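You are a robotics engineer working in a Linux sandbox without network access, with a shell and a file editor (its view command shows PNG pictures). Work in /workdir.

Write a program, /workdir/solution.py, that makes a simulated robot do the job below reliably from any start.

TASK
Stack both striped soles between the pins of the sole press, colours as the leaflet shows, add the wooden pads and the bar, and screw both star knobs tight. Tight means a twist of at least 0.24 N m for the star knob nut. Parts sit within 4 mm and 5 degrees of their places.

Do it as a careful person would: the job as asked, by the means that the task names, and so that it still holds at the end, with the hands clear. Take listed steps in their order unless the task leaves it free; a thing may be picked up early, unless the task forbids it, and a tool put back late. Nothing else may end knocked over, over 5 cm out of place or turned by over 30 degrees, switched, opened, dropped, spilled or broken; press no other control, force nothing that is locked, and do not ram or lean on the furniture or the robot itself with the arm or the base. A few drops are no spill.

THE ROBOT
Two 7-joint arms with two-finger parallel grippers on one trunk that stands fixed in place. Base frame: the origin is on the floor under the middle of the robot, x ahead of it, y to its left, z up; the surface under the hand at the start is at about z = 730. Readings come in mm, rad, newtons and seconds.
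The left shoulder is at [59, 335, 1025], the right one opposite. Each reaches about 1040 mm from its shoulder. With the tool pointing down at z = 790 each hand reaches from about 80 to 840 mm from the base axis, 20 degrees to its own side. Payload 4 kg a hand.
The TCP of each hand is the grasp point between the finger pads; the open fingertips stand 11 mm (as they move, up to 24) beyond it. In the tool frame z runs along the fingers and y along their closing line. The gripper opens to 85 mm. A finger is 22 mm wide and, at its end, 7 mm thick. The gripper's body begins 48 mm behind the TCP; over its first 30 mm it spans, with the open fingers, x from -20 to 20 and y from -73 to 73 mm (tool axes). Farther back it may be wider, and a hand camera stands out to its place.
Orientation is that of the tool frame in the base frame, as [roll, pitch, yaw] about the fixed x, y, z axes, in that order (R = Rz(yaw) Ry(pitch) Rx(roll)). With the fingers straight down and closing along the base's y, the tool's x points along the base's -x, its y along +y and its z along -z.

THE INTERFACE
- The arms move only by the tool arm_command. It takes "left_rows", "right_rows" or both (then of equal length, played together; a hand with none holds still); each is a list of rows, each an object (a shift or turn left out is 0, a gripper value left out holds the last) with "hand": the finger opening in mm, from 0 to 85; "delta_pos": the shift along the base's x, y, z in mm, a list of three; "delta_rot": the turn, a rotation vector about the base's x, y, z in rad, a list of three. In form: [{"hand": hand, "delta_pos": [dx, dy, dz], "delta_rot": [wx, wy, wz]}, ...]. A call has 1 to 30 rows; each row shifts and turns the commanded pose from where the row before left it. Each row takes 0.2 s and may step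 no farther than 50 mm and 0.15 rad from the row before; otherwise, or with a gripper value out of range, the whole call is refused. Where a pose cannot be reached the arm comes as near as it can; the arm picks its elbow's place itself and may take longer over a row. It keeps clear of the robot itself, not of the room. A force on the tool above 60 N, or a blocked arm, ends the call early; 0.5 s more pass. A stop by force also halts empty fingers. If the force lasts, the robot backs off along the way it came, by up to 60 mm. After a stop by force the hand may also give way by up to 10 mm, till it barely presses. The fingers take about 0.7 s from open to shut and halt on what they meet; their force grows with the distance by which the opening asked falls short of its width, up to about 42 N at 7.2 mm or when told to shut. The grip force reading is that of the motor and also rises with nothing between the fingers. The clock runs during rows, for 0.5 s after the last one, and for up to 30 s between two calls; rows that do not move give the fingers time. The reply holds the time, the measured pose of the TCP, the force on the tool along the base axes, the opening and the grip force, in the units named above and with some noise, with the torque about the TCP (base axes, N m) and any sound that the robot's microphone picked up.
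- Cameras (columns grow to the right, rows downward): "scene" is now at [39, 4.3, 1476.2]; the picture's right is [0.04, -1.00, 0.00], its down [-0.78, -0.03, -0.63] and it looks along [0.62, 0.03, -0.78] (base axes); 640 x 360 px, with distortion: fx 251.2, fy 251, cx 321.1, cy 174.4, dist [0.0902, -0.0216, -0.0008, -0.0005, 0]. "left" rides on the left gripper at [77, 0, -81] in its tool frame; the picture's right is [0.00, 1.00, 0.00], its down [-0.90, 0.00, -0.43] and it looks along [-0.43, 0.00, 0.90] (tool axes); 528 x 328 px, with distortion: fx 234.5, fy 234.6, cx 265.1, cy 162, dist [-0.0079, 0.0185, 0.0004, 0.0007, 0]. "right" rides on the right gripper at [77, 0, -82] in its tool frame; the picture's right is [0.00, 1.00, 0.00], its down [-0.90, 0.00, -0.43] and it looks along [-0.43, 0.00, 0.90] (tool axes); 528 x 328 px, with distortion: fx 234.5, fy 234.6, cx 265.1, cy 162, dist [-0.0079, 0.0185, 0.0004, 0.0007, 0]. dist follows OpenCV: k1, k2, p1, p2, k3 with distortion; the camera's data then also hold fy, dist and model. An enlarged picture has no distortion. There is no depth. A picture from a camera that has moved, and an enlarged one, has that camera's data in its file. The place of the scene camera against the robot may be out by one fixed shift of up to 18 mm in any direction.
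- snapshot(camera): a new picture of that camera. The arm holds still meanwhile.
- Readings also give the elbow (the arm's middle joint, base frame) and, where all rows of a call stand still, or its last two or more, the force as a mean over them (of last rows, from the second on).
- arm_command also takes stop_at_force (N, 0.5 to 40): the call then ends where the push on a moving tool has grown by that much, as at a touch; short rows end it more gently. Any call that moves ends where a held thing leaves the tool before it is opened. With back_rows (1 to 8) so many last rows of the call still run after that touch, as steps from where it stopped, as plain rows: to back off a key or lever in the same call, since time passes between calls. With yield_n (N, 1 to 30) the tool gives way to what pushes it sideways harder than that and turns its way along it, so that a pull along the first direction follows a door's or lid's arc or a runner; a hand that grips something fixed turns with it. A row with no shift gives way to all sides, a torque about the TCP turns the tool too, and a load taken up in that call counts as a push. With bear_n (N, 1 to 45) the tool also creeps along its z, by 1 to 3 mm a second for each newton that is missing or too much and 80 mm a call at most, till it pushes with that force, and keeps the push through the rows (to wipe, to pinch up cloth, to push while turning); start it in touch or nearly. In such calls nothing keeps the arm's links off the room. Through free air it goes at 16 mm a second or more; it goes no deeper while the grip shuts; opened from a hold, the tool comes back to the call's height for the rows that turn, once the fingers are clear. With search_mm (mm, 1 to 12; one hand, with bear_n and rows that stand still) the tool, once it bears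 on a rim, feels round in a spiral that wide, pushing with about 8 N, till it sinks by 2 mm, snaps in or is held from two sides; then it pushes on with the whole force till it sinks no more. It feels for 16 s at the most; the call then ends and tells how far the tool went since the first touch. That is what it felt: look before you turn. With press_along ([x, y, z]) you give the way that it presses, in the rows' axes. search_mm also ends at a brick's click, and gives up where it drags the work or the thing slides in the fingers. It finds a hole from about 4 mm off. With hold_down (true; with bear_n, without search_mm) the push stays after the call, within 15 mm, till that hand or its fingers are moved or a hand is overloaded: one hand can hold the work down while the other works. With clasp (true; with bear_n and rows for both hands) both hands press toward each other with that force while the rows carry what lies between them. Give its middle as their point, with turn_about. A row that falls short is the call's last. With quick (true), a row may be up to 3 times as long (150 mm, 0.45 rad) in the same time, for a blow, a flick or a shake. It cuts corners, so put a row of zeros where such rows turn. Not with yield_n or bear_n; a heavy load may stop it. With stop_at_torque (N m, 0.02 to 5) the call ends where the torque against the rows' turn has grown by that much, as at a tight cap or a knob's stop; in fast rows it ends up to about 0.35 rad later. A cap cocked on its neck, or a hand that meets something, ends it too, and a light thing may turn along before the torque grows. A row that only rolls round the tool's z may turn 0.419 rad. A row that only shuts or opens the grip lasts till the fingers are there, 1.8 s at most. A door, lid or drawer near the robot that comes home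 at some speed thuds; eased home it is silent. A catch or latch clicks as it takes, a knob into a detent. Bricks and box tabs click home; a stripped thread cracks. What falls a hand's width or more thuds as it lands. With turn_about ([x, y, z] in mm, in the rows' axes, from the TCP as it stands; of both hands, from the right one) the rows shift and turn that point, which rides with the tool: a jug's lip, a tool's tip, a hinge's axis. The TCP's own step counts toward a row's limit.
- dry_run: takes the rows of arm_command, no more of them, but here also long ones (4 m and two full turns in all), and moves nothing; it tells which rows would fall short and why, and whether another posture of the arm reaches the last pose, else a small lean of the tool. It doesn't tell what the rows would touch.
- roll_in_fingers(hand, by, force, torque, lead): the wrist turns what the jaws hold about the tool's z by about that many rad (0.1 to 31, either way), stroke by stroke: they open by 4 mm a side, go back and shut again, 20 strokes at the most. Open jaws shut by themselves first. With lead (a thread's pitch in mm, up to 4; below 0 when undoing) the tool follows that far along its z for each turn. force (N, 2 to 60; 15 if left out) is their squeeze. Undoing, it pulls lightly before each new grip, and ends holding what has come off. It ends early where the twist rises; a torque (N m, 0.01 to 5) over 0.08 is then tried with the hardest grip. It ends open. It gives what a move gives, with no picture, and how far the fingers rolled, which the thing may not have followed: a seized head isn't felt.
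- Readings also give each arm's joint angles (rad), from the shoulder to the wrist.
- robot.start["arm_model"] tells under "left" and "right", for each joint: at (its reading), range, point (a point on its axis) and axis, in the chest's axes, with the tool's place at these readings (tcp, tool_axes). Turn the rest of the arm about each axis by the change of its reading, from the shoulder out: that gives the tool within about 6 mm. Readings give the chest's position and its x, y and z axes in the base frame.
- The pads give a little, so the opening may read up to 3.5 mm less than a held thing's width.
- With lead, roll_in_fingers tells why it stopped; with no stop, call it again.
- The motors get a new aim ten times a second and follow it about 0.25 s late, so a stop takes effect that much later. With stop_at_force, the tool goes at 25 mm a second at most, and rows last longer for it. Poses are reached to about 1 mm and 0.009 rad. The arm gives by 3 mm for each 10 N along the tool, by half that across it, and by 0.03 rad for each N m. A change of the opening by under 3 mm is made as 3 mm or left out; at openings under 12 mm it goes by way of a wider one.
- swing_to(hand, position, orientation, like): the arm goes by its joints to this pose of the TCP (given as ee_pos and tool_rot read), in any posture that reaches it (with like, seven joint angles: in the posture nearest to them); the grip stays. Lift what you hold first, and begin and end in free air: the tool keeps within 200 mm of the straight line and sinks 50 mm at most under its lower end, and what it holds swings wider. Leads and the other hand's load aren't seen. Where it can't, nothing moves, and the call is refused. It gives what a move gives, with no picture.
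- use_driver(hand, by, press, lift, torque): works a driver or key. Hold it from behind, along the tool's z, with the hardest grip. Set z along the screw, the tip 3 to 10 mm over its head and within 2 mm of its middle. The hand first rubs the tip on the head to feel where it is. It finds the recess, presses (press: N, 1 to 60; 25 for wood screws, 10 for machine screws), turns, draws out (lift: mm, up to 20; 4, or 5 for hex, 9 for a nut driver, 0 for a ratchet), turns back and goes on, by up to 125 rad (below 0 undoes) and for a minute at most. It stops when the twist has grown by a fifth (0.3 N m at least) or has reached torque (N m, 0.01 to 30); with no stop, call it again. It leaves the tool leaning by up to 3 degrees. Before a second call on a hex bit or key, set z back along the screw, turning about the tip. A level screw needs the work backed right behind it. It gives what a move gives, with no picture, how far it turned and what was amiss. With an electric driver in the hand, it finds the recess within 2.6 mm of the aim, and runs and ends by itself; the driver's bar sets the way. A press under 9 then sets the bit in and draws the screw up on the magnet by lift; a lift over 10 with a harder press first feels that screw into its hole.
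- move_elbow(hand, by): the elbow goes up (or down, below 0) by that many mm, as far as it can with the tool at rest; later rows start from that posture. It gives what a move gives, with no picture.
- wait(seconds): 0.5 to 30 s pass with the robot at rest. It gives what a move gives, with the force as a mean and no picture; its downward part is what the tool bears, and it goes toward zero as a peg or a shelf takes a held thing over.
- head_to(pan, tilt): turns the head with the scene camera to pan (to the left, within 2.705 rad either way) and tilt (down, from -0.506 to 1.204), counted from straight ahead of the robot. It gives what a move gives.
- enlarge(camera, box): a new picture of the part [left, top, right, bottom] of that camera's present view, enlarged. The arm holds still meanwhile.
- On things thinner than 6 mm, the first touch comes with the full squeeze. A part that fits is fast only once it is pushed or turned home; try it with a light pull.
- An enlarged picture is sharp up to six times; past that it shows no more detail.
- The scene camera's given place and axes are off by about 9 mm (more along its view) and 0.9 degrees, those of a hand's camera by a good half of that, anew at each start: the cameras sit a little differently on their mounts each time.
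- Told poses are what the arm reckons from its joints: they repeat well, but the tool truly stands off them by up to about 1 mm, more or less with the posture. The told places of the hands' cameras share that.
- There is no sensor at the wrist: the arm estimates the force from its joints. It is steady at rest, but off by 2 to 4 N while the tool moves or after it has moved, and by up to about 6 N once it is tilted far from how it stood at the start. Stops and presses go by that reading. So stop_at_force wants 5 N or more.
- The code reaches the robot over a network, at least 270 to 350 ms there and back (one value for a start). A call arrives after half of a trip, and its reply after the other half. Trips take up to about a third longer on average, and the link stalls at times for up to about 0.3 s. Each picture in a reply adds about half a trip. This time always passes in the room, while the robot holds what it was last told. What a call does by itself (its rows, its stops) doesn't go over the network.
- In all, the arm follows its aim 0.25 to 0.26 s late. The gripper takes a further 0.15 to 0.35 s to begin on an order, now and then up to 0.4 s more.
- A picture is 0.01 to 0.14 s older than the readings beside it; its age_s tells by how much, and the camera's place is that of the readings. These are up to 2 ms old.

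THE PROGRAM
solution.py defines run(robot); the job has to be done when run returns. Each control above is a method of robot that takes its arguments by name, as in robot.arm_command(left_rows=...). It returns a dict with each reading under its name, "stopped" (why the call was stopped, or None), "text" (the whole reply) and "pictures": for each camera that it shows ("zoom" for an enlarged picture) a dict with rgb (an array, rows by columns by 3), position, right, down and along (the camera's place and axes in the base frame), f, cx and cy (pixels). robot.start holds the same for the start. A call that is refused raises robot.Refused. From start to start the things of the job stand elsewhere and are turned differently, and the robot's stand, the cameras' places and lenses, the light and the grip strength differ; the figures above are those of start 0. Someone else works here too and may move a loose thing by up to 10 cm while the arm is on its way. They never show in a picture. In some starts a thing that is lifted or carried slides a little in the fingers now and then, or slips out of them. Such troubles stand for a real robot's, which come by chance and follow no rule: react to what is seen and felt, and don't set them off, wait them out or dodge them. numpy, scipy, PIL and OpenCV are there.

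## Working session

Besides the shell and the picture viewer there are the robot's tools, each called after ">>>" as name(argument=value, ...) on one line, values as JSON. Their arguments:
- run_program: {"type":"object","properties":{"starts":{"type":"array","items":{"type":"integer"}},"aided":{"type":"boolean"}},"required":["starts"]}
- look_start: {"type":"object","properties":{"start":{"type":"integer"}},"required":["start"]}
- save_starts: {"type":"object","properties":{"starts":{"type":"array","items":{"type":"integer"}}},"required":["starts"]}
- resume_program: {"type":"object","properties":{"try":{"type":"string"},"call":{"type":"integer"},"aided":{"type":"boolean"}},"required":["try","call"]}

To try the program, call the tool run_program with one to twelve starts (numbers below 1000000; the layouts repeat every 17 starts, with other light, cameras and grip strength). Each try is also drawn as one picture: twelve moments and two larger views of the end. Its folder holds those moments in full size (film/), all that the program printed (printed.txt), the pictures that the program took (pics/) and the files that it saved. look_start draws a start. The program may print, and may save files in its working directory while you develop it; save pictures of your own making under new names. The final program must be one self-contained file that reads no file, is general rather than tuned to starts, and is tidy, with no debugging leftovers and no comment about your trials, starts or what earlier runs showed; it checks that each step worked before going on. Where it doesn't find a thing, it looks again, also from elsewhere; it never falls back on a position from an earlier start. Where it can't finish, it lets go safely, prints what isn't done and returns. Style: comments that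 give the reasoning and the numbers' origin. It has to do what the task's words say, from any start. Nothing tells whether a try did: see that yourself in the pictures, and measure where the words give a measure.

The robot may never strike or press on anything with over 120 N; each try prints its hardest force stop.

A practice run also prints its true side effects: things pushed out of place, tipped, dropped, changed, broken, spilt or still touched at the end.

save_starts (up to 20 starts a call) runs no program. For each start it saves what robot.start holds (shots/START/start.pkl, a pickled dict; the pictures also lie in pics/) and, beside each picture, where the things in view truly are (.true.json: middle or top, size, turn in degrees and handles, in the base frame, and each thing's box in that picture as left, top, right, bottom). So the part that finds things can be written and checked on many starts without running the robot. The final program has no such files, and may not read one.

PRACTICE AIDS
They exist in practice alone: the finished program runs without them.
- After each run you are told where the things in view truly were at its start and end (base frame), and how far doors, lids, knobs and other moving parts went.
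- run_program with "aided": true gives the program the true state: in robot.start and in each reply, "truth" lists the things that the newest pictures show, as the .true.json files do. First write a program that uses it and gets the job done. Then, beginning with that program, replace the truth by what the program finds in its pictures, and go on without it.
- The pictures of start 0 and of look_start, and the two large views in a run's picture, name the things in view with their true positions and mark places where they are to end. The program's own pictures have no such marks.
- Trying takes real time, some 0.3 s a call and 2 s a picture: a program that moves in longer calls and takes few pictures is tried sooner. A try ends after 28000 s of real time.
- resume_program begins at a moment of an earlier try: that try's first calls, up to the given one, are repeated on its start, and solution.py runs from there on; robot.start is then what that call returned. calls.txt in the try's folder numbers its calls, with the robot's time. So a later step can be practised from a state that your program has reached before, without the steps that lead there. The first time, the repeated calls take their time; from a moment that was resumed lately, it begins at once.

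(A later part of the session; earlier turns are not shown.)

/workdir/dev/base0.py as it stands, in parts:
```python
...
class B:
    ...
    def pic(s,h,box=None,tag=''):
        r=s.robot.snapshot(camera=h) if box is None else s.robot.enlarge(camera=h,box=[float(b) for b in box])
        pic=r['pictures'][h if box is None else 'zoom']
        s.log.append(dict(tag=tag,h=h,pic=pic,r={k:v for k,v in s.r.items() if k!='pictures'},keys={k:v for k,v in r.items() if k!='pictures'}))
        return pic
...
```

View /workdir/tmp/all0.png

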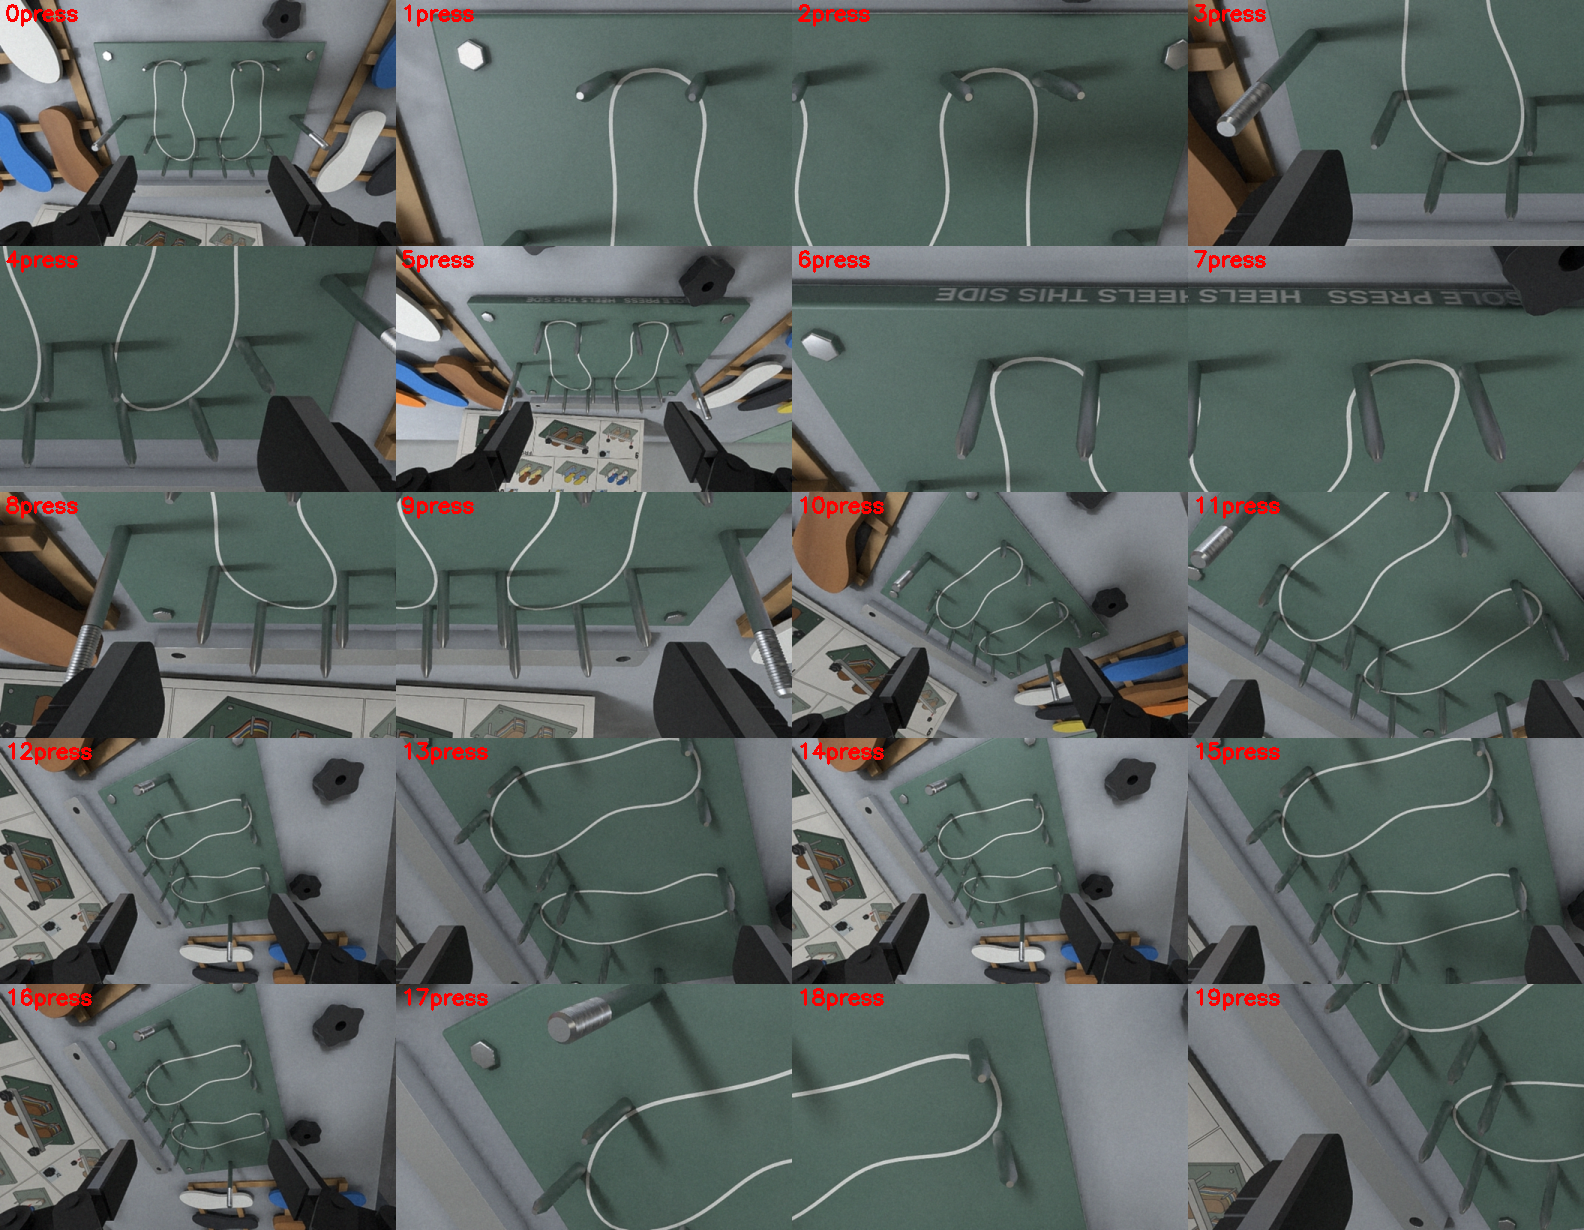

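View /workdir/tmp/all1.png

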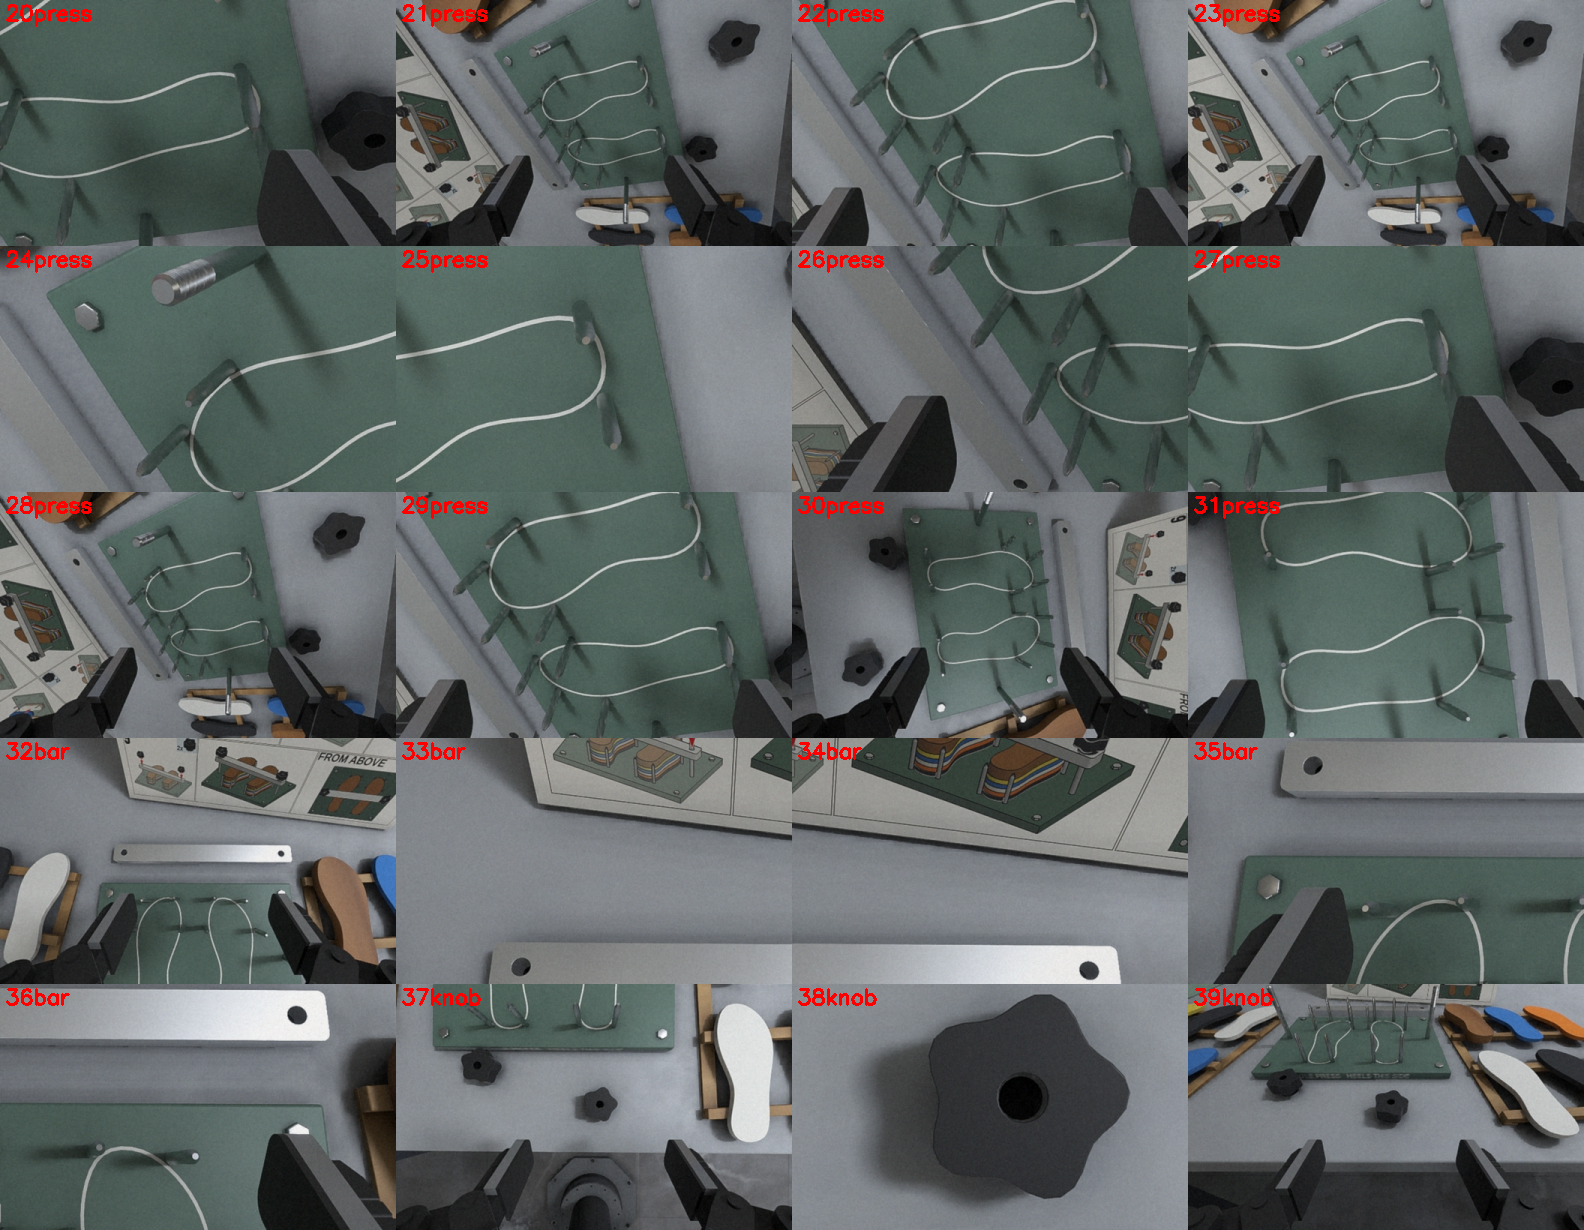

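View /workdir/tmp/all2.png

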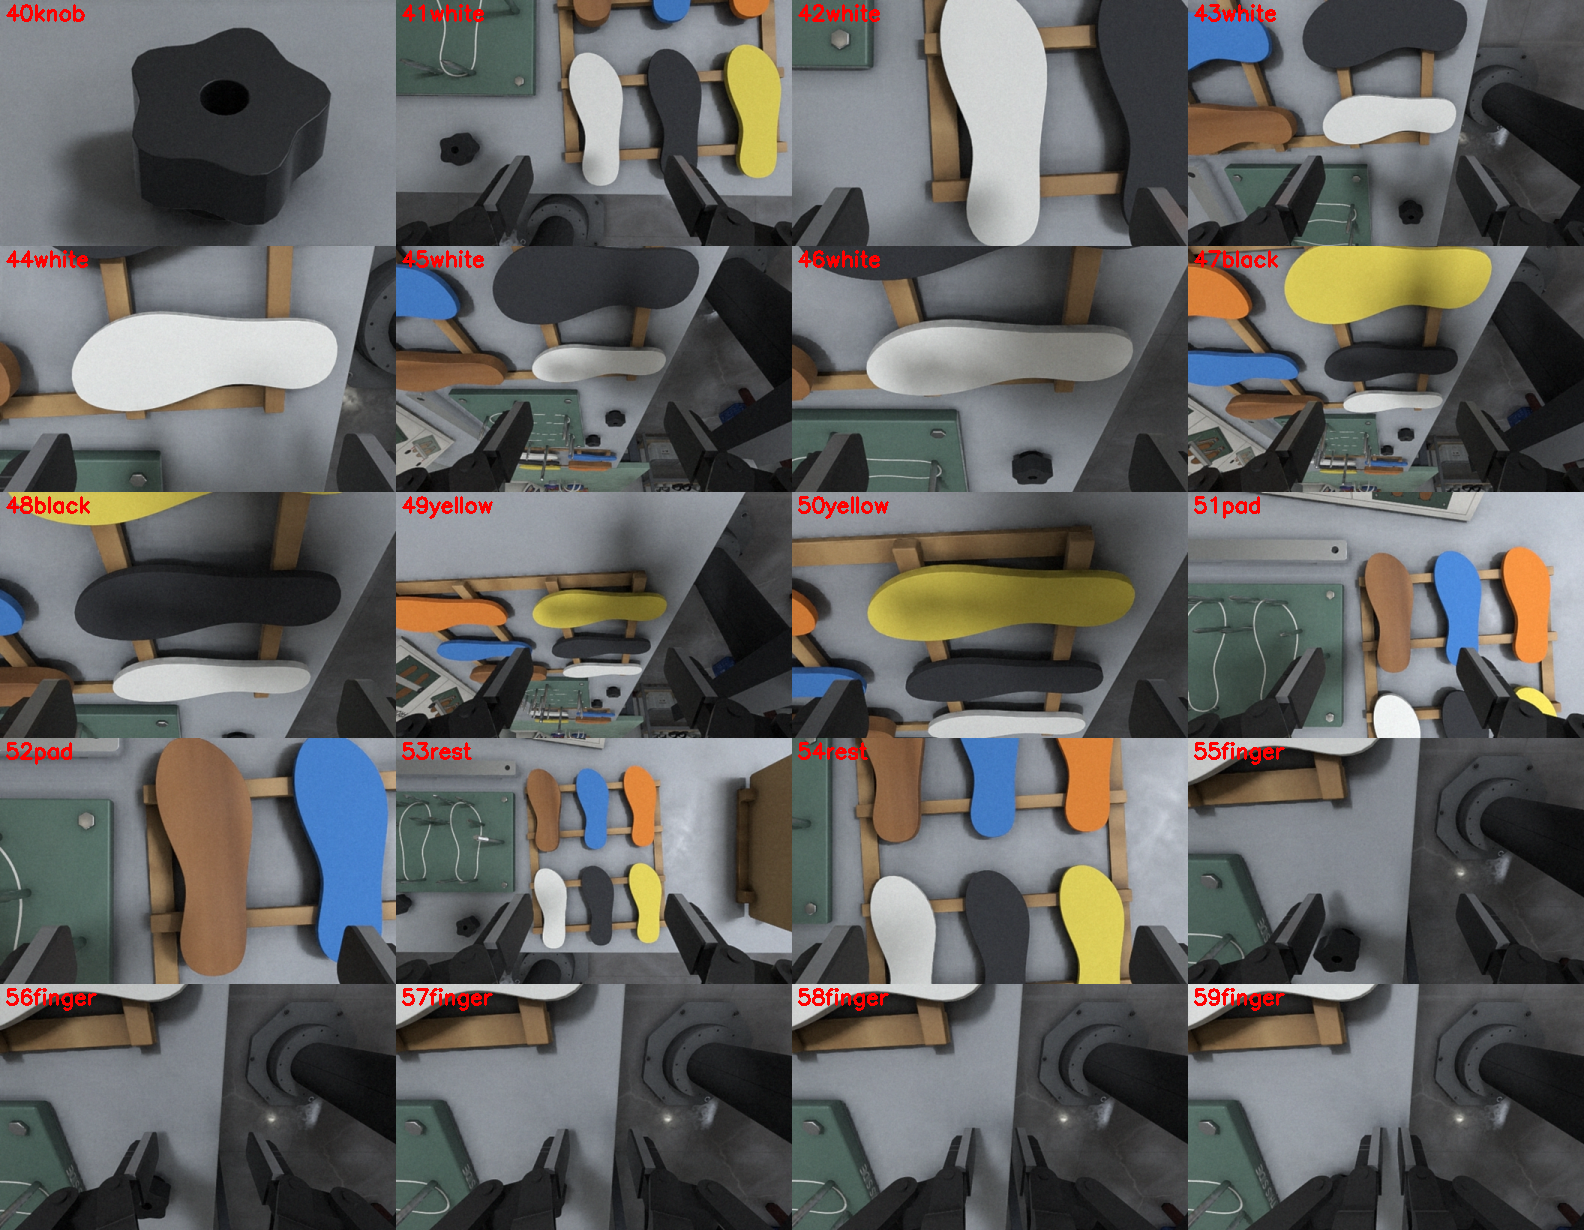

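```bash
cd /workdir; cat > dev/mv.py <<'EOF'
import numpy as np, cv2, pickle
from scipy.spatial.transform import Rotation as Rot
from scipy.optimize import least_squares
from scipy import ndimage as ndi
def Rz(a): return Rot.from_rotvec([0,0,a]).as_matrix()
class V:
    def __init__(s,pic):
        s.rgb=pic['rgb']; s.f=pic['f']; s.c=np.array([pic['cx'],pic['cy']]); s.p0=np.array(pic['position'],float)
        s.R0=Rot.from_matrix(np.array([pic['right'],pic['down'],pic['along']]).T).as_matrix()
        s.set(np.zeros(6))
    def set(s,c): s.p=s.p0+s.R0@c[:3]; s.R=s.R0@Rot.from_rotvec(c[3:]/1000).as_matrix(); return s
    def proj(s,P):
        q=(np.asarray(P)-s.p)@s.R; return q[...,:2]/q[...,2:]*s.f+s.c
    def ray(s,uv):
        uv=np.asarray(uv,float); d=np.concatenate([(uv-s.c)/s.f,np.ones(uv.shape[:-1]+(1,))],-1); return d@s.R.T
    def back(s,uv,z):
        d=s.ray(uv); return s.p+d*((z-s.p[2])/d[...,2:])
    def ortho(s,c,z,half,res,yaw=0):
        u=np.arange(-half[1],half[1],res); v=np.arange(-half[0],half[0],res)
        U,W=np.meshgrid(u,v); P=np.stack([-W,-U,0*U],-1)@Rz(yaw).T+[c[0],c[1],z]
        uv=s.proj(P).astype(np.float32); return cv2.remap(s.rgb,uv[...,0],uv[...,1],cv2.INTER_CUBIC)
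def samp(im,uv):
    uv=uv.astype(np.float32); return cv2.remap(im,uv[...,0],uv[...,1],cv2.INTER_LINEAR,borderMode=cv2.BORDER_REPLICATE)
EOF
python3 - <<'EOF'
import sys; sys.path.insert(0,'dev')
from mv import *
L=pickle.load(open('runs/005_start0/cal0.pkl','rb'))
for i in (0,1,11,38): print({k:v for k,v in L[i]['pic'].items() if k!='rgb'},L[i]['pic']['rgb'].shape, L[i]['keys'].keys())
a=[V(L[i]['pic']).ortho([665,20],742,[130,160],0.5) for i in (0,5,30,12)]
cv2.imwrite('tmp/all.png',np.vstack([np.hstack(a[:2]),np.hstack(a[2:])])[:,:,::-1])
for l in L[:40:4]:
    r=l['r']; R=Rot.from_euler('xyz',r['right_tool_rot']).as_matrix(); v=V(l['pic'])
    print((R.T@(v.p-r['right_ee_pos'])).round(2), Rot.from_matrix(R.T@v.R).as_rotvec().round(4))
EOF
```

```text
{'position': array([547.3,  20. , 969.6]), 'right': array([0.0048, 1.    , 0.0034]), 'down': array([ 0.9032, -0.0058,  0.4291]), 'along': array([ 4.291e-01,  9.000e-04, -9.032e-01]), 'f': 234.9, 'cx': 265.4, 'cy': 162.2, 'age_s': 0.032} (328, 528, 3) dict_keys(['stopped', 'text', '1.00 times; it has an f, cx and cy of its own'])
{'position': array([547.3,  19.9, 969.8]), 'right': array([0.0046, 1.    , 0.0035]), 'down': array([ 0.9031, -0.0056,  0.4294]), 'along': array([ 0.4294,  0.0012, -0.9031]), 'f': 699.4, 'cx': 464.3, 'cy': 334.3, 'age_s': 0.037} (328, 528, 3) dict_keys(['stopped', 'text', '2.98 times; it has an f, cx and cy of its own'])
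{'position': array([535.6, -77.4, 940.2]), 'right': array([-0.7028,  0.7083, -0.0657]), 'down': array([0.5317, 0.5844, 0.6131]), 'along': array([ 0.4726,  0.3959, -0.7873]), 'f': 468.5, 'cx': 266.4, 'cy': 160.2, 'age_s': 0.036} (328, 528, 3) dict_keys(['stopped', 'text', '2.00 times; it has an f, cx and cy of its own'])
{'position': array([491.6, -21.2, 941.5]), 'right': array([ 0.0026, -1.    , -0.0025]), 'down': array([-1.0e+00, -2.6e-03, -4.0e-04]), 'along': array([ 4.0e-04,  2.5e-03, -1.0e+00]), 'f': 1398.9, 'cx': 270.4, 'cy': 161.2, 'age_s': 0.047} (328, 528, 3) dict_keys(['stopped', 'text', '5.97 times; it has an f, cx and cy of its own'])
[ 77.47   0.15 -82.65] [-0.3506 -0.3483  1.544 ]
[ 7.757e+01  5.000e-02 -8.275e+01] [-0.3507 -0.3483  1.5438]
[ 77.     0.32 -82.51] [-0.3485 -0.3481  1.5435]
[ 76.59   0.59 -82.76] [-0.3486 -0.3488  1.5447]
[ 76.55   0.49 -82.53] [-0.3493 -0.3485  1.5429]
[ 76.55   0.49 -82.53] [-0.3494 -0.3486  1.5428]
[ 76.55   0.49 -82.53] [-0.3493 -0.3485  1.5429]
[ 76.82   0.35 -82.51] [-0.3498 -0.349   1.5432]
[ 77.37  -0.24 -82.59] [-0.3471 -0.3505  1.542 ]
[ 77.37  -0.34 -82.59] [-0.3471 -0.3508  1.5416]
```

View /workdir/tmp/all.png

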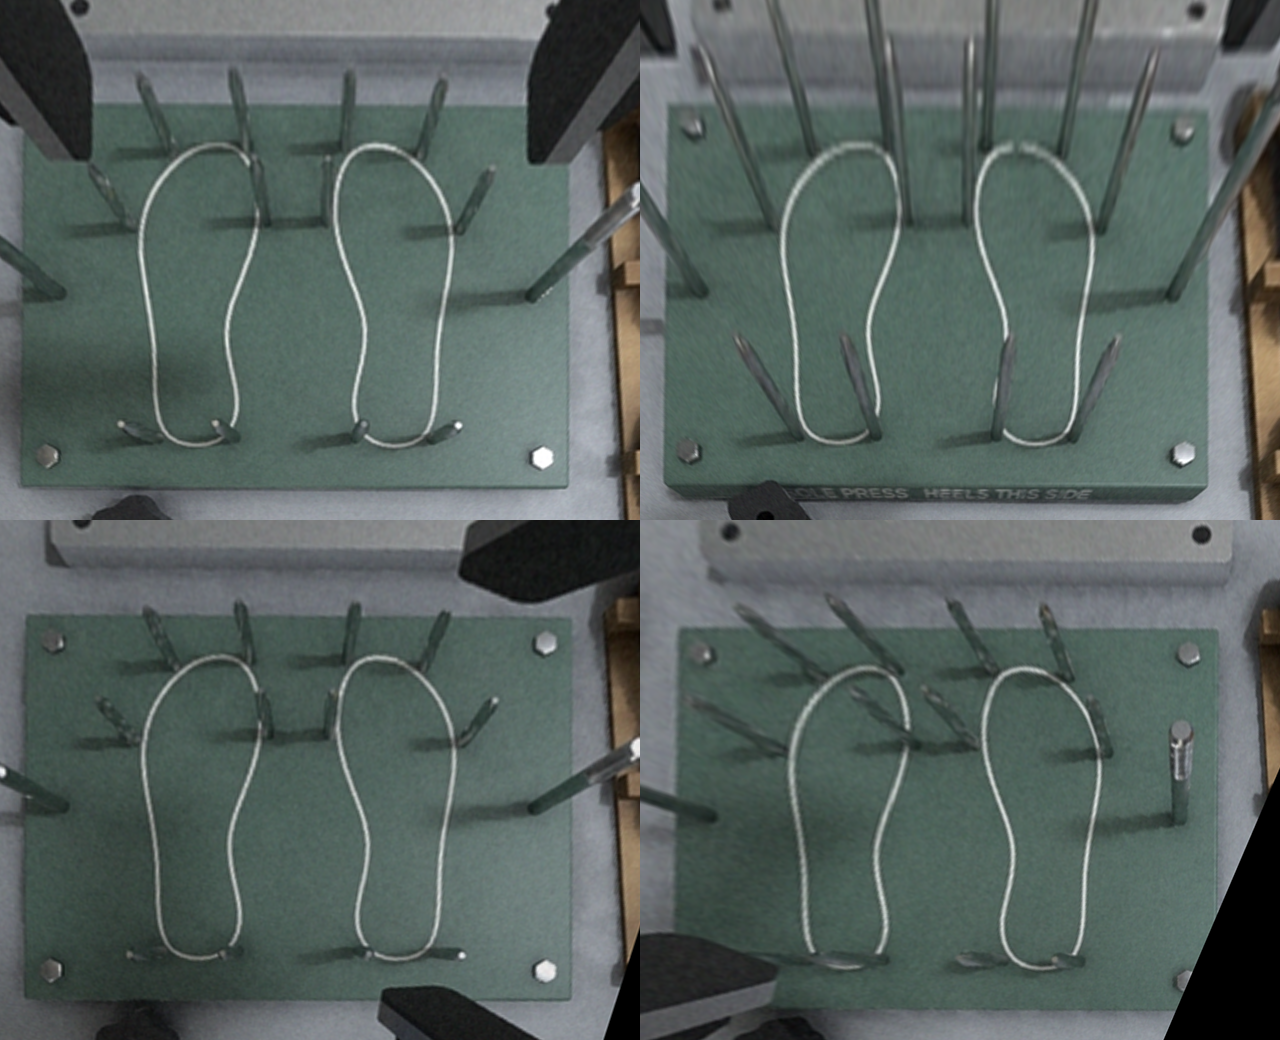

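```bash
cd /workdir; python3 - <<'EOF'
import sys; sys.path.insert(0,'dev')
from mv import *
np.set_printoptions(suppress=True,linewidth=200)
L=pickle.load(open('runs/005_start0/cal0.pkl','rb'))+pickle.load(open('runs/004_start0/cal0.pkl','rb'))
A=[];B=[];last=None
for l in L:
    r=l['r']
    if r['t']==last: continue
    last=r['t']
    R=Rot.from_euler('xyz',r['right_tool_rot']).as_matrix(); v=V(l['pic'])
    A.append(np.hstack([R,np.eye(3)]));B.append(v.p-r['right_ee_pos'])
    print(l['tag'],(R.T@(v.p-r['right_ee_pos'])).round(2), (Rot.from_matrix(R.T@v.R).as_rotvec()*1000).round(1),r['right_force'])
A=np.vstack(A);B=np.hstack(B)
x=np.linalg.lstsq(A,B,rcond=None)[0];print(x,(A@x-B).reshape(-1,3).std(0))
x=np.linalg.lstsq(A[:,:3],B,rcond=None)[0];print(x,(A[:,:3]@x-B).reshape(-1,3).std(0))
for i in range(17):
    s=pickle.load(open(f'shots/{i}/start.pkl','rb'))
    o=[]
    for h in('left','right'):
        R=Rot.from_euler('xyz',s[h+'_tool_rot']).as_matrix(); v=V(s['pictures'][h])
        o+=[(R.T@(v.p-s[h+'_ee_pos'])).round(2), (Rot.from_matrix(R.T@v.R).as_rotvec()*1000).round(1),v.f]
    print(i,*o)
EOF
```

```text
press [ 77.47   0.15 -82.65] [-350.6 -348.3 1544. ] [-0.3, 0.2, -2.1]
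press [ 77.09   0.22 -82.56] [-348.9 -348.2 1543.7] [0.8, 0.7, -2.0]
press [ 76.94   0.93 -82.76] [-348.8 -350.3 1543.7] [-0.1, 0.1, -0.9]
press [ 76.59   0.59 -82.76] [-348.6 -348.8 1544.7] [-0.5, 2.1, 0.2]
press [ 76.55   0.49 -82.53] [-349.4 -348.5 1542.9] [-0.6, 2.1, 0.1]
press [ 76.55   0.49 -82.53] [-349.3 -348.5 1542.9] [-0.5, 2.2, 0.0]
press [ 76.54   0.48 -82.63] [-349.4 -348.6 1542.9] [-0.6, 2.1, 0.1]
press [ 76.63   0.44 -82.63] [-349.3 -348.5 1542.9] [-0.5, 2.2, 0.1]
press [ 76.82   0.35 -82.51] [-349.8 -349.  1543.2] [-0.2, 1.6, -1.4]
press [ 77.46  -0.28 -82.49] [-347.2 -348.3 1542.5] [0.2, -1.0, -0.9]
bar [ 77.37  -0.24 -82.59] [-347.1 -350.5 1542. ] [-2.4, 0.6, -2.2]
knob [ 76.95   0.   -82.1 ] [-349.5 -350.7 1544.5] [0.7, -0.7, -0.5]
knob [ 77.34  -0.09 -81.9 ] [-349.6 -349.5 1542.9] [1.5, -0.4, -2.0]
white [ 76.63   0.27 -82.56] [-347.  -350.4 1543.2] [2.2, 2.2, -1.0]
white [ 76.97   0.53 -82.64] [-349.1 -349.7 1540.9] [-1.8, 1.0, -1.0]
white [ 76.43   0.51 -82.29] [-348.6 -350.1 1543.1] [-0.4, 1.6, -0.6]
black [ 76.56   0.41 -82.24] [-348.9 -350.  1542.3] [0.1, 0.5, -0.4]
yellow [ 76.53   0.13 -82.45] [-350.1 -348.3 1542.4] [0.0, -0.2, -2.1]
pad [ 76.84   0.35 -82.64] [-346.9 -350.1 1544.4] [0.0, -0.4, -1.2]
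rest [ 77.02  -0.37 -81.9 ] [-349.8 -350.6 1542.5] [0.1, 1.2, -1.2]
finger [ 76.8    0.91 -82.3 ] [-348.8 -350.8 1543.4] [-0.7, -0.3, -1.5]
finger [ 77.     0.33 -82.2 ] [-349.8 -351.2 1543. ] [0.0, 1.0, -2.1]
finger [ 76.93   0.67 -82.55] [-349.5 -348.7 1543.2] [-0.2, -0.2, -1.7]
finger [ 77.3    0.27 -82.2 ] [-351.2 -349.8 1542.6] [0.3, -0.2, -1.2]
finger [ 77.2    0.27 -82.1 ] [-351.1 -349.9 1542.6] [-1.0, 0.5, -1.2]
 [ 78.04   0.51 -82.11] [-348.6 -349.3 1540.9] [-1.0, 0.3, -0.7]
 [ 77.49   0.16 -82.39] [-349.5 -346.7 1543.7] [-0.5, 0.1, -1.1]
 [ 77.57   0.2  -81.85] [-348.8 -348.9 1544. ] [-0.2, 0.1, -0.4]
 [ 77.35  -0.47 -82.64] [-351.3 -346.  1543.4] [-0.3, 0.8, -0.5]
 [ 77.68   0.34 -82.21] [-349.6 -350.6 1542.9] [0.0, -0.2, -2.3]
 [ 76.96  -0.1  -82.39] [-349.1 -345.4 1543.4] [1.0, 0.5, -1.4]
 [ 76.28   0.06 -82.86] [-350.3 -349.2 1544.4] [-0.4, -0.7, -1.0]
 [ 77.07   0.65 -82.13] [-349.7 -346.5 1544.4] [1.2, 1.1, -1.0]
[ 76.93499426   0.03661951 -81.43648692  -0.48275211   0.08271916   0.95645063] [0.22226749 0.27275408 0.25166445]
[ 76.99804381   0.2775375  -82.40341064] [0.32193078 0.34451017 0.25336045]
0 [ 76.7    0.68 -81.3 ] [-349.8 -349.2 1543.5] 234.5 [ 77.4    0.02 -82.6 ] [-349.  -348.  1543.1] 234.5
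1 [ 76.6    0.12 -81.8 ] [-347.4 -349.9 1543.8] 234.5 [ 77.43   0.24 -82.44] [-347.6 -349.9 1544.3] 234.5
2 [ 77.2    0.56 -81.6 ] [-347.1 -349.5 1542.2] 234.5 [ 77.3   -0.11 -82.4 ] [-346.9 -350.8 1542.1] 234.5
3 [ 77.5   -0.14 -81.7 ] [-350.2 -348.4 1543.2] 234.5 [ 76.8   -0.77 -82.8 ] [-350.4 -347.7 1541.6] 234.5
4 [ 77.2   -0.27 -81.7 ] [-348.7 -348.3 1543.2] 234.5 [ 76.32  -0.37 -82.22] [-349.3 -346.7 1542.5] 234.5
5 [ 76.34   0.13 -81.85] [-349.4 -348.6 1542.1] 234.5 [ 75.54   0.22 -79.55] [-350.  -347.1 1541.7] 234.5
6 [ 77.3    0.41 -82.  ] [-348.2 -347.5 1541.9] 234.5 [ 77.13  -0.79 -82.76] [-346.9 -347.9 1540.2] 234.5
7 [ 76.7   0.7 -81.6] [-347.1 -347.5 1540.2] 234.5 [ 77.5    0.08 -82.2 ] [-348.6 -347.3 1540.5] 234.5
8 [ 77.    -0.42 -81.8 ] [-348.6 -349.7 1541.9] 234.5 [ 76.4   -0.08 -82.3 ] [-349.5 -348.4 1540.9] 234.5
9 [ 76.94  -0.35 -81.85] [-350.3 -349.1 1542.1] 234.5 [ 76.33   0.03 -82.75] [-349.4 -348.1 1542.3] 234.5
10 [ 77.06  -0.18 -81.25] [-350.8 -348.8 1541.8] 234.5 [ 76.3    0.22 -81.6 ] [-349.2 -348.6 1542.2] 234.5
11 [ 77.2    0.02 -81.7 ] [-349.  -349.4 1542. ] 234.5 [ 77.03  -0.56 -82.45] [-348.8 -349.4 1542. ] 234.5
12 [ 77.3   -0.28 -81.5 ] [-347.7 -347.1 1541.1] 234.5 [ 76.6    0.09 -82.1 ] [-346.9 -349.2 1542.7] 234.5
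13 [ 76.4   -0.25 -81.6 ] [-349.8 -348.7 1541.8] 234.5 [ 76.89   0.29 -82.49] [-350.8 -347.4 1542.7] 234.5
14 [ 76.5    0.34 -81.4 ] [-350.5 -348.8 1541.2] 234.5 [ 77.43   0.3  -82.76] [-349.7 -348.9 1542.9] 234.5
15 [ 76.6   -0.22 -81.9 ] [-349.4 -349.9 1543.1] 234.5 [ 76.65   0.57 -82.63] [-349.3 -349.4 1543.2] 234.5
16 [ 77.3  -0.1 -81.4] [-349.8 -347.4 1542.8] 234.5 [ 76.54  -0.5  -82.35] [-349.  -346.1 1543.2] 234.5
```

```bash
cd /workdir; cat > dev/fit0.py <<'EOF'
import sys; sys.path.insert(0,'dev')
from mv import *
np.set_printoptions(suppress=True,linewidth=200,precision=2)
L5=pickle.load(open('runs/005_start0/cal0.pkl','rb')); L4=pickle.load(open('runs/004_start0/cal0.pkl','rb'))
L=[L5[i] for i in list(range(0,14))+[17,18,29,30,31,32,35,36,37,41,51,53]]+L4
mode=sys.argv[1]
VS=[V(l['pic']) for l in L]
if mode=='tcp':
    for l,v in zip(L,VS):
        R=Rot.from_euler('xyz',l['r']['right_tool_rot']).as_matrix()
        v.p0=R@[77,0,-82.4]+l['r']['right_ee_pos']; v.R0=R@Rot.from_rotvec([-.349,-.349,1.543]).as_matrix(); v.set(np.zeros(6))
def resample(P,n):
    Q=np.vstack([P,P[:1]]); s=np.r_[0,np.cumsum(np.linalg.norm(np.diff(Q,axis=0),axis=1))]
    t=np.linspace(0,s[-1],n,endpoint=False); return np.c_[np.interp(t,s,Q[:,0]),np.interp(t,s,Q[:,1])]
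o=VS[0].ortho([665,20],742,[130,160],0.5); m=(o.min(2)>125).astype(np.uint8); m=cv2.morphologyEx(m,cv2.MORPH_CLOSE,np.ones((13,13),np.uint8))
# hand-picked from the rectified picture
pts=np.array([(375,146),(400,152),(425,170),(443,200),(452,240),(448,280),(441,330),(437,380),(435,415),(425,436),(395,446),(368,438),(356,415),(358,380),(364,335),(356,295),(340,250),(335,210),(340,175),(353,153)],float)
P=np.c_[665+130-pts[:,1]*.5,20+160-pts[:,0]*.5]
from scipy.interpolate import splprep,splev
tck,_=splprep(np.vstack([P,P[:1]]).T,s=0,per=1); P=resample(np.array(splev(np.linspace(0,1,400),tck)).T,160)
c0=np.array([646.5,32.]); S=(P-c0)
def normals(S):
    t=np.roll(S,-1,0)-np.roll(S,1,0); t/=np.linalg.norm(t,axis=1)[:,None]; return np.c_[t[:,1],-t[:,0]]
K=16; th=np.arange(160)*2*np.pi/160; Bs=np.c_[np.ones(160),np.cos(np.outer(th,np.arange(1,K))),np.sin(np.outer(th,np.arange(1,K)))]
x=np.r_[np.zeros(6),c0,742,0]
def model(x,S):
    A=np.vstack([S,S*[1,-1]]); return np.c_[A,0*A[:,0]]@Rz(x[9]/1000).T+x[6:9]
for it,rng in enumerate([12,10,8,5,3,2,1.5,1.5,1.5]):
    N=normals(S); obs=[]
    for v in VS:
        v.set(x[:6]); W=model(x,S); W2=model(x,S+N*.1); T=model(x,S+np.c_[-N[:,1],N[:,0]]*.1)
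        uv=v.proj(W); t=v.proj(T)-uv; t/=np.linalg.norm(t,axis=1)[:,None]; n=np.c_[t[:,1],-t[:,0]]
        sc=v.f/((W-v.p)@v.R[:,2]); s=np.linspace(-1,1,81)
        g=cv2.GaussianBlur(v.rgb.min(2).astype(np.float32),(0,0),max(.7,sc.mean()*.4))
        pr=samp(g,uv[:,None]+n[:,None]*(s[None,:,None]*(rng+1)*sc[:,None,None]))
        k=pr.argmax(1); ok=(k>3)&(k<77)&(pr.max(1)>1.35*np.maximum(pr[:,0],pr[:,-1]))&(uv>5).all(1)&(uv<[523,323]).all(1)
        w=np.clip(pr-(pr.max(1)*.6+.4*np.maximum(pr[:,0],pr[:,-1]))[:,None],0,None)+1e-9
        off=(w*s).sum(1)/w.sum(1)*(rng+1)*sc
        obs.append((np.where(ok)[0],(uv+n*off[:,None])[ok],n[ok],sc[ok]))
    def res(y,split=False):
        S2=S+N*(Bs@y[10:])[:,None]; W=model(y,S2); out=[]
        for v,(i,q,n,sc) in zip(VS,obs):
            v.set(y[:6]); out.append(((v.proj(W[i])-q)*n).sum(1)/sc)
        return out if split else np.concatenate(out+[y[10:]*(.1 if it>2 else 30)])
    r=least_squares(res,np.r_[x,np.zeros(Bs.shape[1])],loss='cauchy',f_scale=max(.3,rng/5))
    x=r.x[:10]; out=res(r.x,True); S=S+N*(Bs@r.x[10:])[:,None]
    dx=(S[:,0].max()+S[:,0].min())/2; S[:,0]-=dx; x[6]+=dx
    print(it,x,np.sqrt(np.median(r.fun**2)),len(r.fun))
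print([round(float(np.sqrt(np.mean(o**2))),2) if len(o) else None for o in out])
print(S.min(0),S.max(0))
pickle.dump((x,S),open(f'tmp/fit0{mode}.pkl','wb'))
EOF
python3 dev/fit0.py cam; python3 dev/fit0.py tcp
```

```text
0 [ -2.87   0.07   6.7   -5.42   0.73  -1.87 649.86  29.22 741.58  -2.84] 0.3984634736419922 8822
1 [ -2.91  -0.03   6.64  -5.91   0.9   -1.83 649.91  29.23 741.6   -3.12] 0.3721156338830206 8776
2 [ -2.92  -0.07   6.64  -6.11   0.89  -1.79 649.91  29.23 741.61  -3.07] 0.3638920580362838 8845
3 [ -2.91  -0.15   6.72  -6.55   0.73  -1.6  649.98  29.25 741.63  -3.22] 0.35253236253409487 8998
4 [ -2.87  -0.21   6.84  -6.93   0.41  -1.59 650.02  29.26 741.68  -3.29] 0.3370181341610553 9088
5 [ -2.86  -0.14   6.85  -6.85   0.21  -1.64 650.03  29.25 741.8   -2.9 ] 0.3079198611042631 8875
6 [ -2.76  -0.24   6.93  -7.33  -0.25  -1.74 650.04  29.25 741.88  -2.56] 0.28034513545390827 8383
7 [ -2.72  -0.29   6.96  -7.6   -0.42  -1.87 650.04  29.23 741.9   -2.41] 0.27580410410730816 8333
8 [ -2.71  -0.31   6.97  -7.67  -0.49  -1.93 650.05  29.23 741.91  -2.36] 0.2750882406112173 8323
[0.24, 0.09, 0.08, 0.06, 0.11, 0.71, 0.6, 0.65, 0.86, 0.66, 0.36, 0.54, 0.46, 0.19, 0.21, 0.07, 0.19, 0.56, 0.71, 0.21, 0.12, 0.18, 0.89, 0.83, 0.5, 0.41, 0.25, 0.27, 0.11, 0.21, 0.15, 0.38, 0.44, 0.66, 0.64, 0.43, 0.69, 1.19, 0.15, 0.27, 0.79, 0.72]
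[-73.54 -75.82] [ 73.54 -18.89]
0 [ -3.22  -0.19   7.7   -4.69   1.74  -1.31 650.44  28.77 740.48  -3.22] 0.3835084743873274 8825
1 [ -3.28  -0.21   7.59  -4.95   1.99  -1.26 650.5   28.77 740.54  -3.27] 0.3695229460390697 8779
2 [ -3.31  -0.21   7.6   -5.02   2.05  -1.33 650.52  28.78 740.53  -3.24] 0.3641027701555754 8856
3 [ -3.33  -0.31   7.75  -5.47   2.02  -1.4  650.6   28.79 740.45  -3.05] 0.352528927118735 8992
4 [ -3.36  -0.43   7.95  -6.05   1.96  -1.72 650.65  28.79 740.4   -2.78] 0.340652138575832 9083
5 [ -3.35  -0.57   8.05  -6.78   1.82  -1.91 650.65  28.78 740.39  -2.3 ] 0.3139717878402693 8859
6 [ -3.28  -0.68   8.11  -7.42   1.47  -2.1  650.66  28.77 740.47  -2.05] 0.2825097380302395 8360
7 [ -3.2   -0.78   8.13  -7.89   1.19  -2.14 650.66  28.76 740.5   -1.95] 0.2823003592616876 8301
8 [ -3.15  -0.87   8.15  -8.26   0.97  -2.23 650.67  28.75 740.53  -1.82] 0.2793506796872821 8266
[0.34, 0.15, 0.16, 0.08, 0.1, 0.7, 0.85, 0.73, 0.99, 0.84, 0.4, 0.44, 0.34, 0.21, 0.09, 0.09, 0.11, 0.57, 0.75, 0.21, 0.19, 0.12, 0.61, 1.06, 0.56, 0.42, 0.29, 0.34, 0.3, 0.42, 0.65, 1.03, 0.5, 0.59, 0.34, 0.3, 0.61, 1.21, 0.2, 0.15, 0.47, 0.7]
[-73.39 -75.78] [ 73.39 -18.89]
```

```bash
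cd /workdir; cat > dev/fit1.py <<'EOF'
import sys; sys.path.insert(0,'dev')
from mv import *
np.set_printoptions(suppress=True,linewidth=200,precision=2)
L5=pickle.load(open('runs/005_start0/cal0.pkl','rb')); L4=pickle.load(open('runs/004_start0/cal0.pkl','rb'))
L=[L5[i] for i in list(range(0,14))+[17,18,19,20,29,30,31,32,35,36,37,51,53]]+L4
VS=[V(l['pic']) for l in L]
grp=[];cent=[]
for v in VS:
    for k,c in enumerate(cent):
        if np.linalg.norm(c-v.p0)<1: grp.append(k);break
    else: grp.append(len(cent));cent.append(v.p0)
G=len(cent); print(grp)
x,S=pickle.load(open('tmp/fit0cam.pkl','rb'))
def normals(S):
    t=np.roll(S,-1,0)-np.roll(S,1,0); t/=np.linalg.norm(t,axis=1)[:,None]; return np.c_[t[:,1],-t[:,0]]
K=20; th=np.arange(160)*2*np.pi/160; Bs=np.c_[np.ones(160),np.cos(np.outer(th,np.arange(1,K))),np.sin(np.outer(th,np.arange(1,K)))]
nb=Bs.shape[1]
def model(x,S):
    A=np.vstack([S,S*[1,-1]]); return np.c_[A,0*A[:,0]]@Rz(x[9]/1000).T+x[6:9]
D=np.zeros((G,6))
for it,rng in enumerate([3,2,1.5,1.5]):
    N=normals(S); obs=[]
    for v,g in zip(VS,grp):
        v.set(x[:6]+D[g]); W=model(x,S); T=model(x,S+np.c_[-N[:,1],N[:,0]]*.1)
        uv=v.proj(W); t=v.proj(T)-uv; t/=np.linalg.norm(t,axis=1)[:,None]; n=np.c_[t[:,1],-t[:,0]]
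        sc=v.f/((W-v.p)@v.R[:,2]); s=np.linspace(-1,1,81)
        g=cv2.GaussianBlur(v.rgb.min(2).astype(np.float32),(0,0),max(.7,sc.mean()*.4))
        pr=samp(g,uv[:,None]+n[:,None]*(s[None,:,None]*(rng+1)*sc[:,None,None]))
        k=pr.argmax(1); ok=(k>3)&(k<77)&(pr.max(1)>1.35*np.maximum(pr[:,0],pr[:,-1]))&(uv>5).all(1)&(uv<[523,323]).all(1)
        w=np.clip(pr-(pr.max(1)*.6+.4*np.maximum(pr[:,0],pr[:,-1]))[:,None],0,None)+1e-9
        off=(w*s).sum(1)/w.sum(1)*(rng+1)*sc
        obs.append((np.where(ok)[0],(uv+n*off[:,None])[ok],n[ok],sc[ok]))
    def res(y,split=False):
        S2=S+N*(Bs@y[10:10+nb])[:,None]; W=model(y,S2); out=[]; d=y[10+nb:].reshape(G,6)
        for v,g,(i,q,n,sc) in zip(VS,grp,obs):
            v.set(y[:6]+d[g]); e=((v.proj(W[i])-q)*n).sum(1)/sc; out.append(e)
        if split: return out
        e=np.concatenate(out)/.15; e=np.sign(e)*np.sqrt(np.log1p(e**2))
        return np.concatenate([e,y[10:10+nb],(d/[.6,.6,.6,2,2,2]).ravel(),[(y[8]-742)*10]])
    r=least_squares(res,np.r_[x,np.zeros(nb),D.ravel()],max_nfev=15)
    x=r.x[:10]; out=res(r.x,True); S=S+N*(Bs@r.x[10:10+nb])[:,None]; D=r.x[10+nb:].reshape(G,6)
    dx=(S[:,0].max()+S[:,0].min())/2; S[:,0]-=dx; x[6]+=dx
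    print(it,x)
print([round(float(np.sqrt(np.mean(o**2))),2) if len(o) else None for o in out])
print(S.min(0),S.max(0)); print(D)
for v,g in zip(VS,grp):
    v.set(x[:6]+D[g]); Rp=Rz(x[9]/1000); v.p=Rp.T@(v.p-x[6:9]); v.R=Rp.T@v.R
pickle.dump((x,S,VS),open(f'tmp/fit1.pkl','wb'))
EOF
time python3 dev/fit1.py
```

```text
[0, 0, 0, 0, 0, 1, 1, 1, 1, 1, 2, 2, 3, 3, 3, 3, 3, 3, 4, 5, 5, 6, 6, 6, 7, 8, 9, 10, 10, 11, 11, 12, 12, 13, 13, 14, 14, 15, 15, 16, 16, 17, 17]
0 [ -2.43   0.55   4.92  -3.92  -0.04  -3.92 649.9   29.34 742.03  -1.21]
1 [ -2.44   0.56   4.9   -3.91  -0.04  -4.1  649.93  29.35 742.02  -0.91]
2 [ -2.43   0.58   4.9   -3.81  -0.08  -4.09 649.9   29.34 742.02  -0.9 ]
3 [ -2.42   0.58   4.89  -3.8   -0.09  -4.06 649.9   29.34 742.02  -0.94]
[0.23, 0.11, 0.09, 0.05, 0.09, 0.3, 0.2, 0.18, 0.08, 0.1, 0.17, 0.12, 0.37, 0.08, 0.12, 0.04, 0.1, 0.09, 0.07, 0.2, 0.19, 0.11, 0.17, 0.12, 0.11, 0.1, 0.09, 0.24, 0.1, 0.15, 0.11, 0.17, 0.13, 0.15, 0.11, 0.18, 0.16, 0.18, 0.14, 0.17, 0.12, 0.18, 0.13]
[-73.99 -76.28] [ 73.99 -18.98]
[[ 0.02 -0.05  0.48 -0.52 -1.26 -0.1 ]
 [-0.17 -0.52 -0.06  1.22  1.71  0.11]
 [-0.07 -0.61  0.3  -0.4   0.71 -0.47]
 [-0.41 -0.01  0.06 -1.44  0.08 -0.31]
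 [-0.3  -0.12 -0.17 -1.85 -0.26 -0.6 ]
 [ 0.4   0.17 -0.38  1.78  2.82  1.25]
 [-0.55 -0.37 -0.49  1.13 -0.51 -0.69]
 [ 0.03  0.16 -0.58  0.97 -0.76  0.01]
 [-0.12  0.36 -0.01  2.87  0.97 -1.53]
 [ 0.46  0.53 -0.49  2.94  2.85 -0.75]
 [ 0.13  0.16  0.41 -0.04 -2.95  1.49]
 [-0.13 -0.11  0.54 -0.44 -1.07  0.17]
 [ 0.04  0.07  0.36  0.33 -2.19  1.1 ]
 [-0.28  0.15  0.52  0.41 -2.56  1.46]
 [ 0.25  0.62  0.12 -1.26 -2.11  0.2 ]
 [ 0.49 -0.28 -0.32 -2.23  2.65  0.2 ]
 [-0.12 -0.3   0.04 -1.68  0.45 -1.18]
 [ 0.33  0.16 -0.33 -1.78  1.44 -0.33]]
real	0m18.822s
user	0m30.607s
sys	0m0.228s
```

```bash
cd /workdir; python3 - <<'EOF'
import sys; sys.path.insert(0,'dev')
from mv import *
x,S,VS=pickle.load(open('tmp/fit1.pkl','rb'))
a=[cv2.resize(VS[i].rgb,None,fx=1.5,fy=1.5,interpolation=cv2.INTER_CUBIC) for i in (1,3,6,8,14,22)]
cv2.imwrite('tmp/all.png',np.vstack([np.hstack(a[i*2:i*2+2]) for i in range(3)])[:,:,::-1])
EOF
```

```text
(no output)
```

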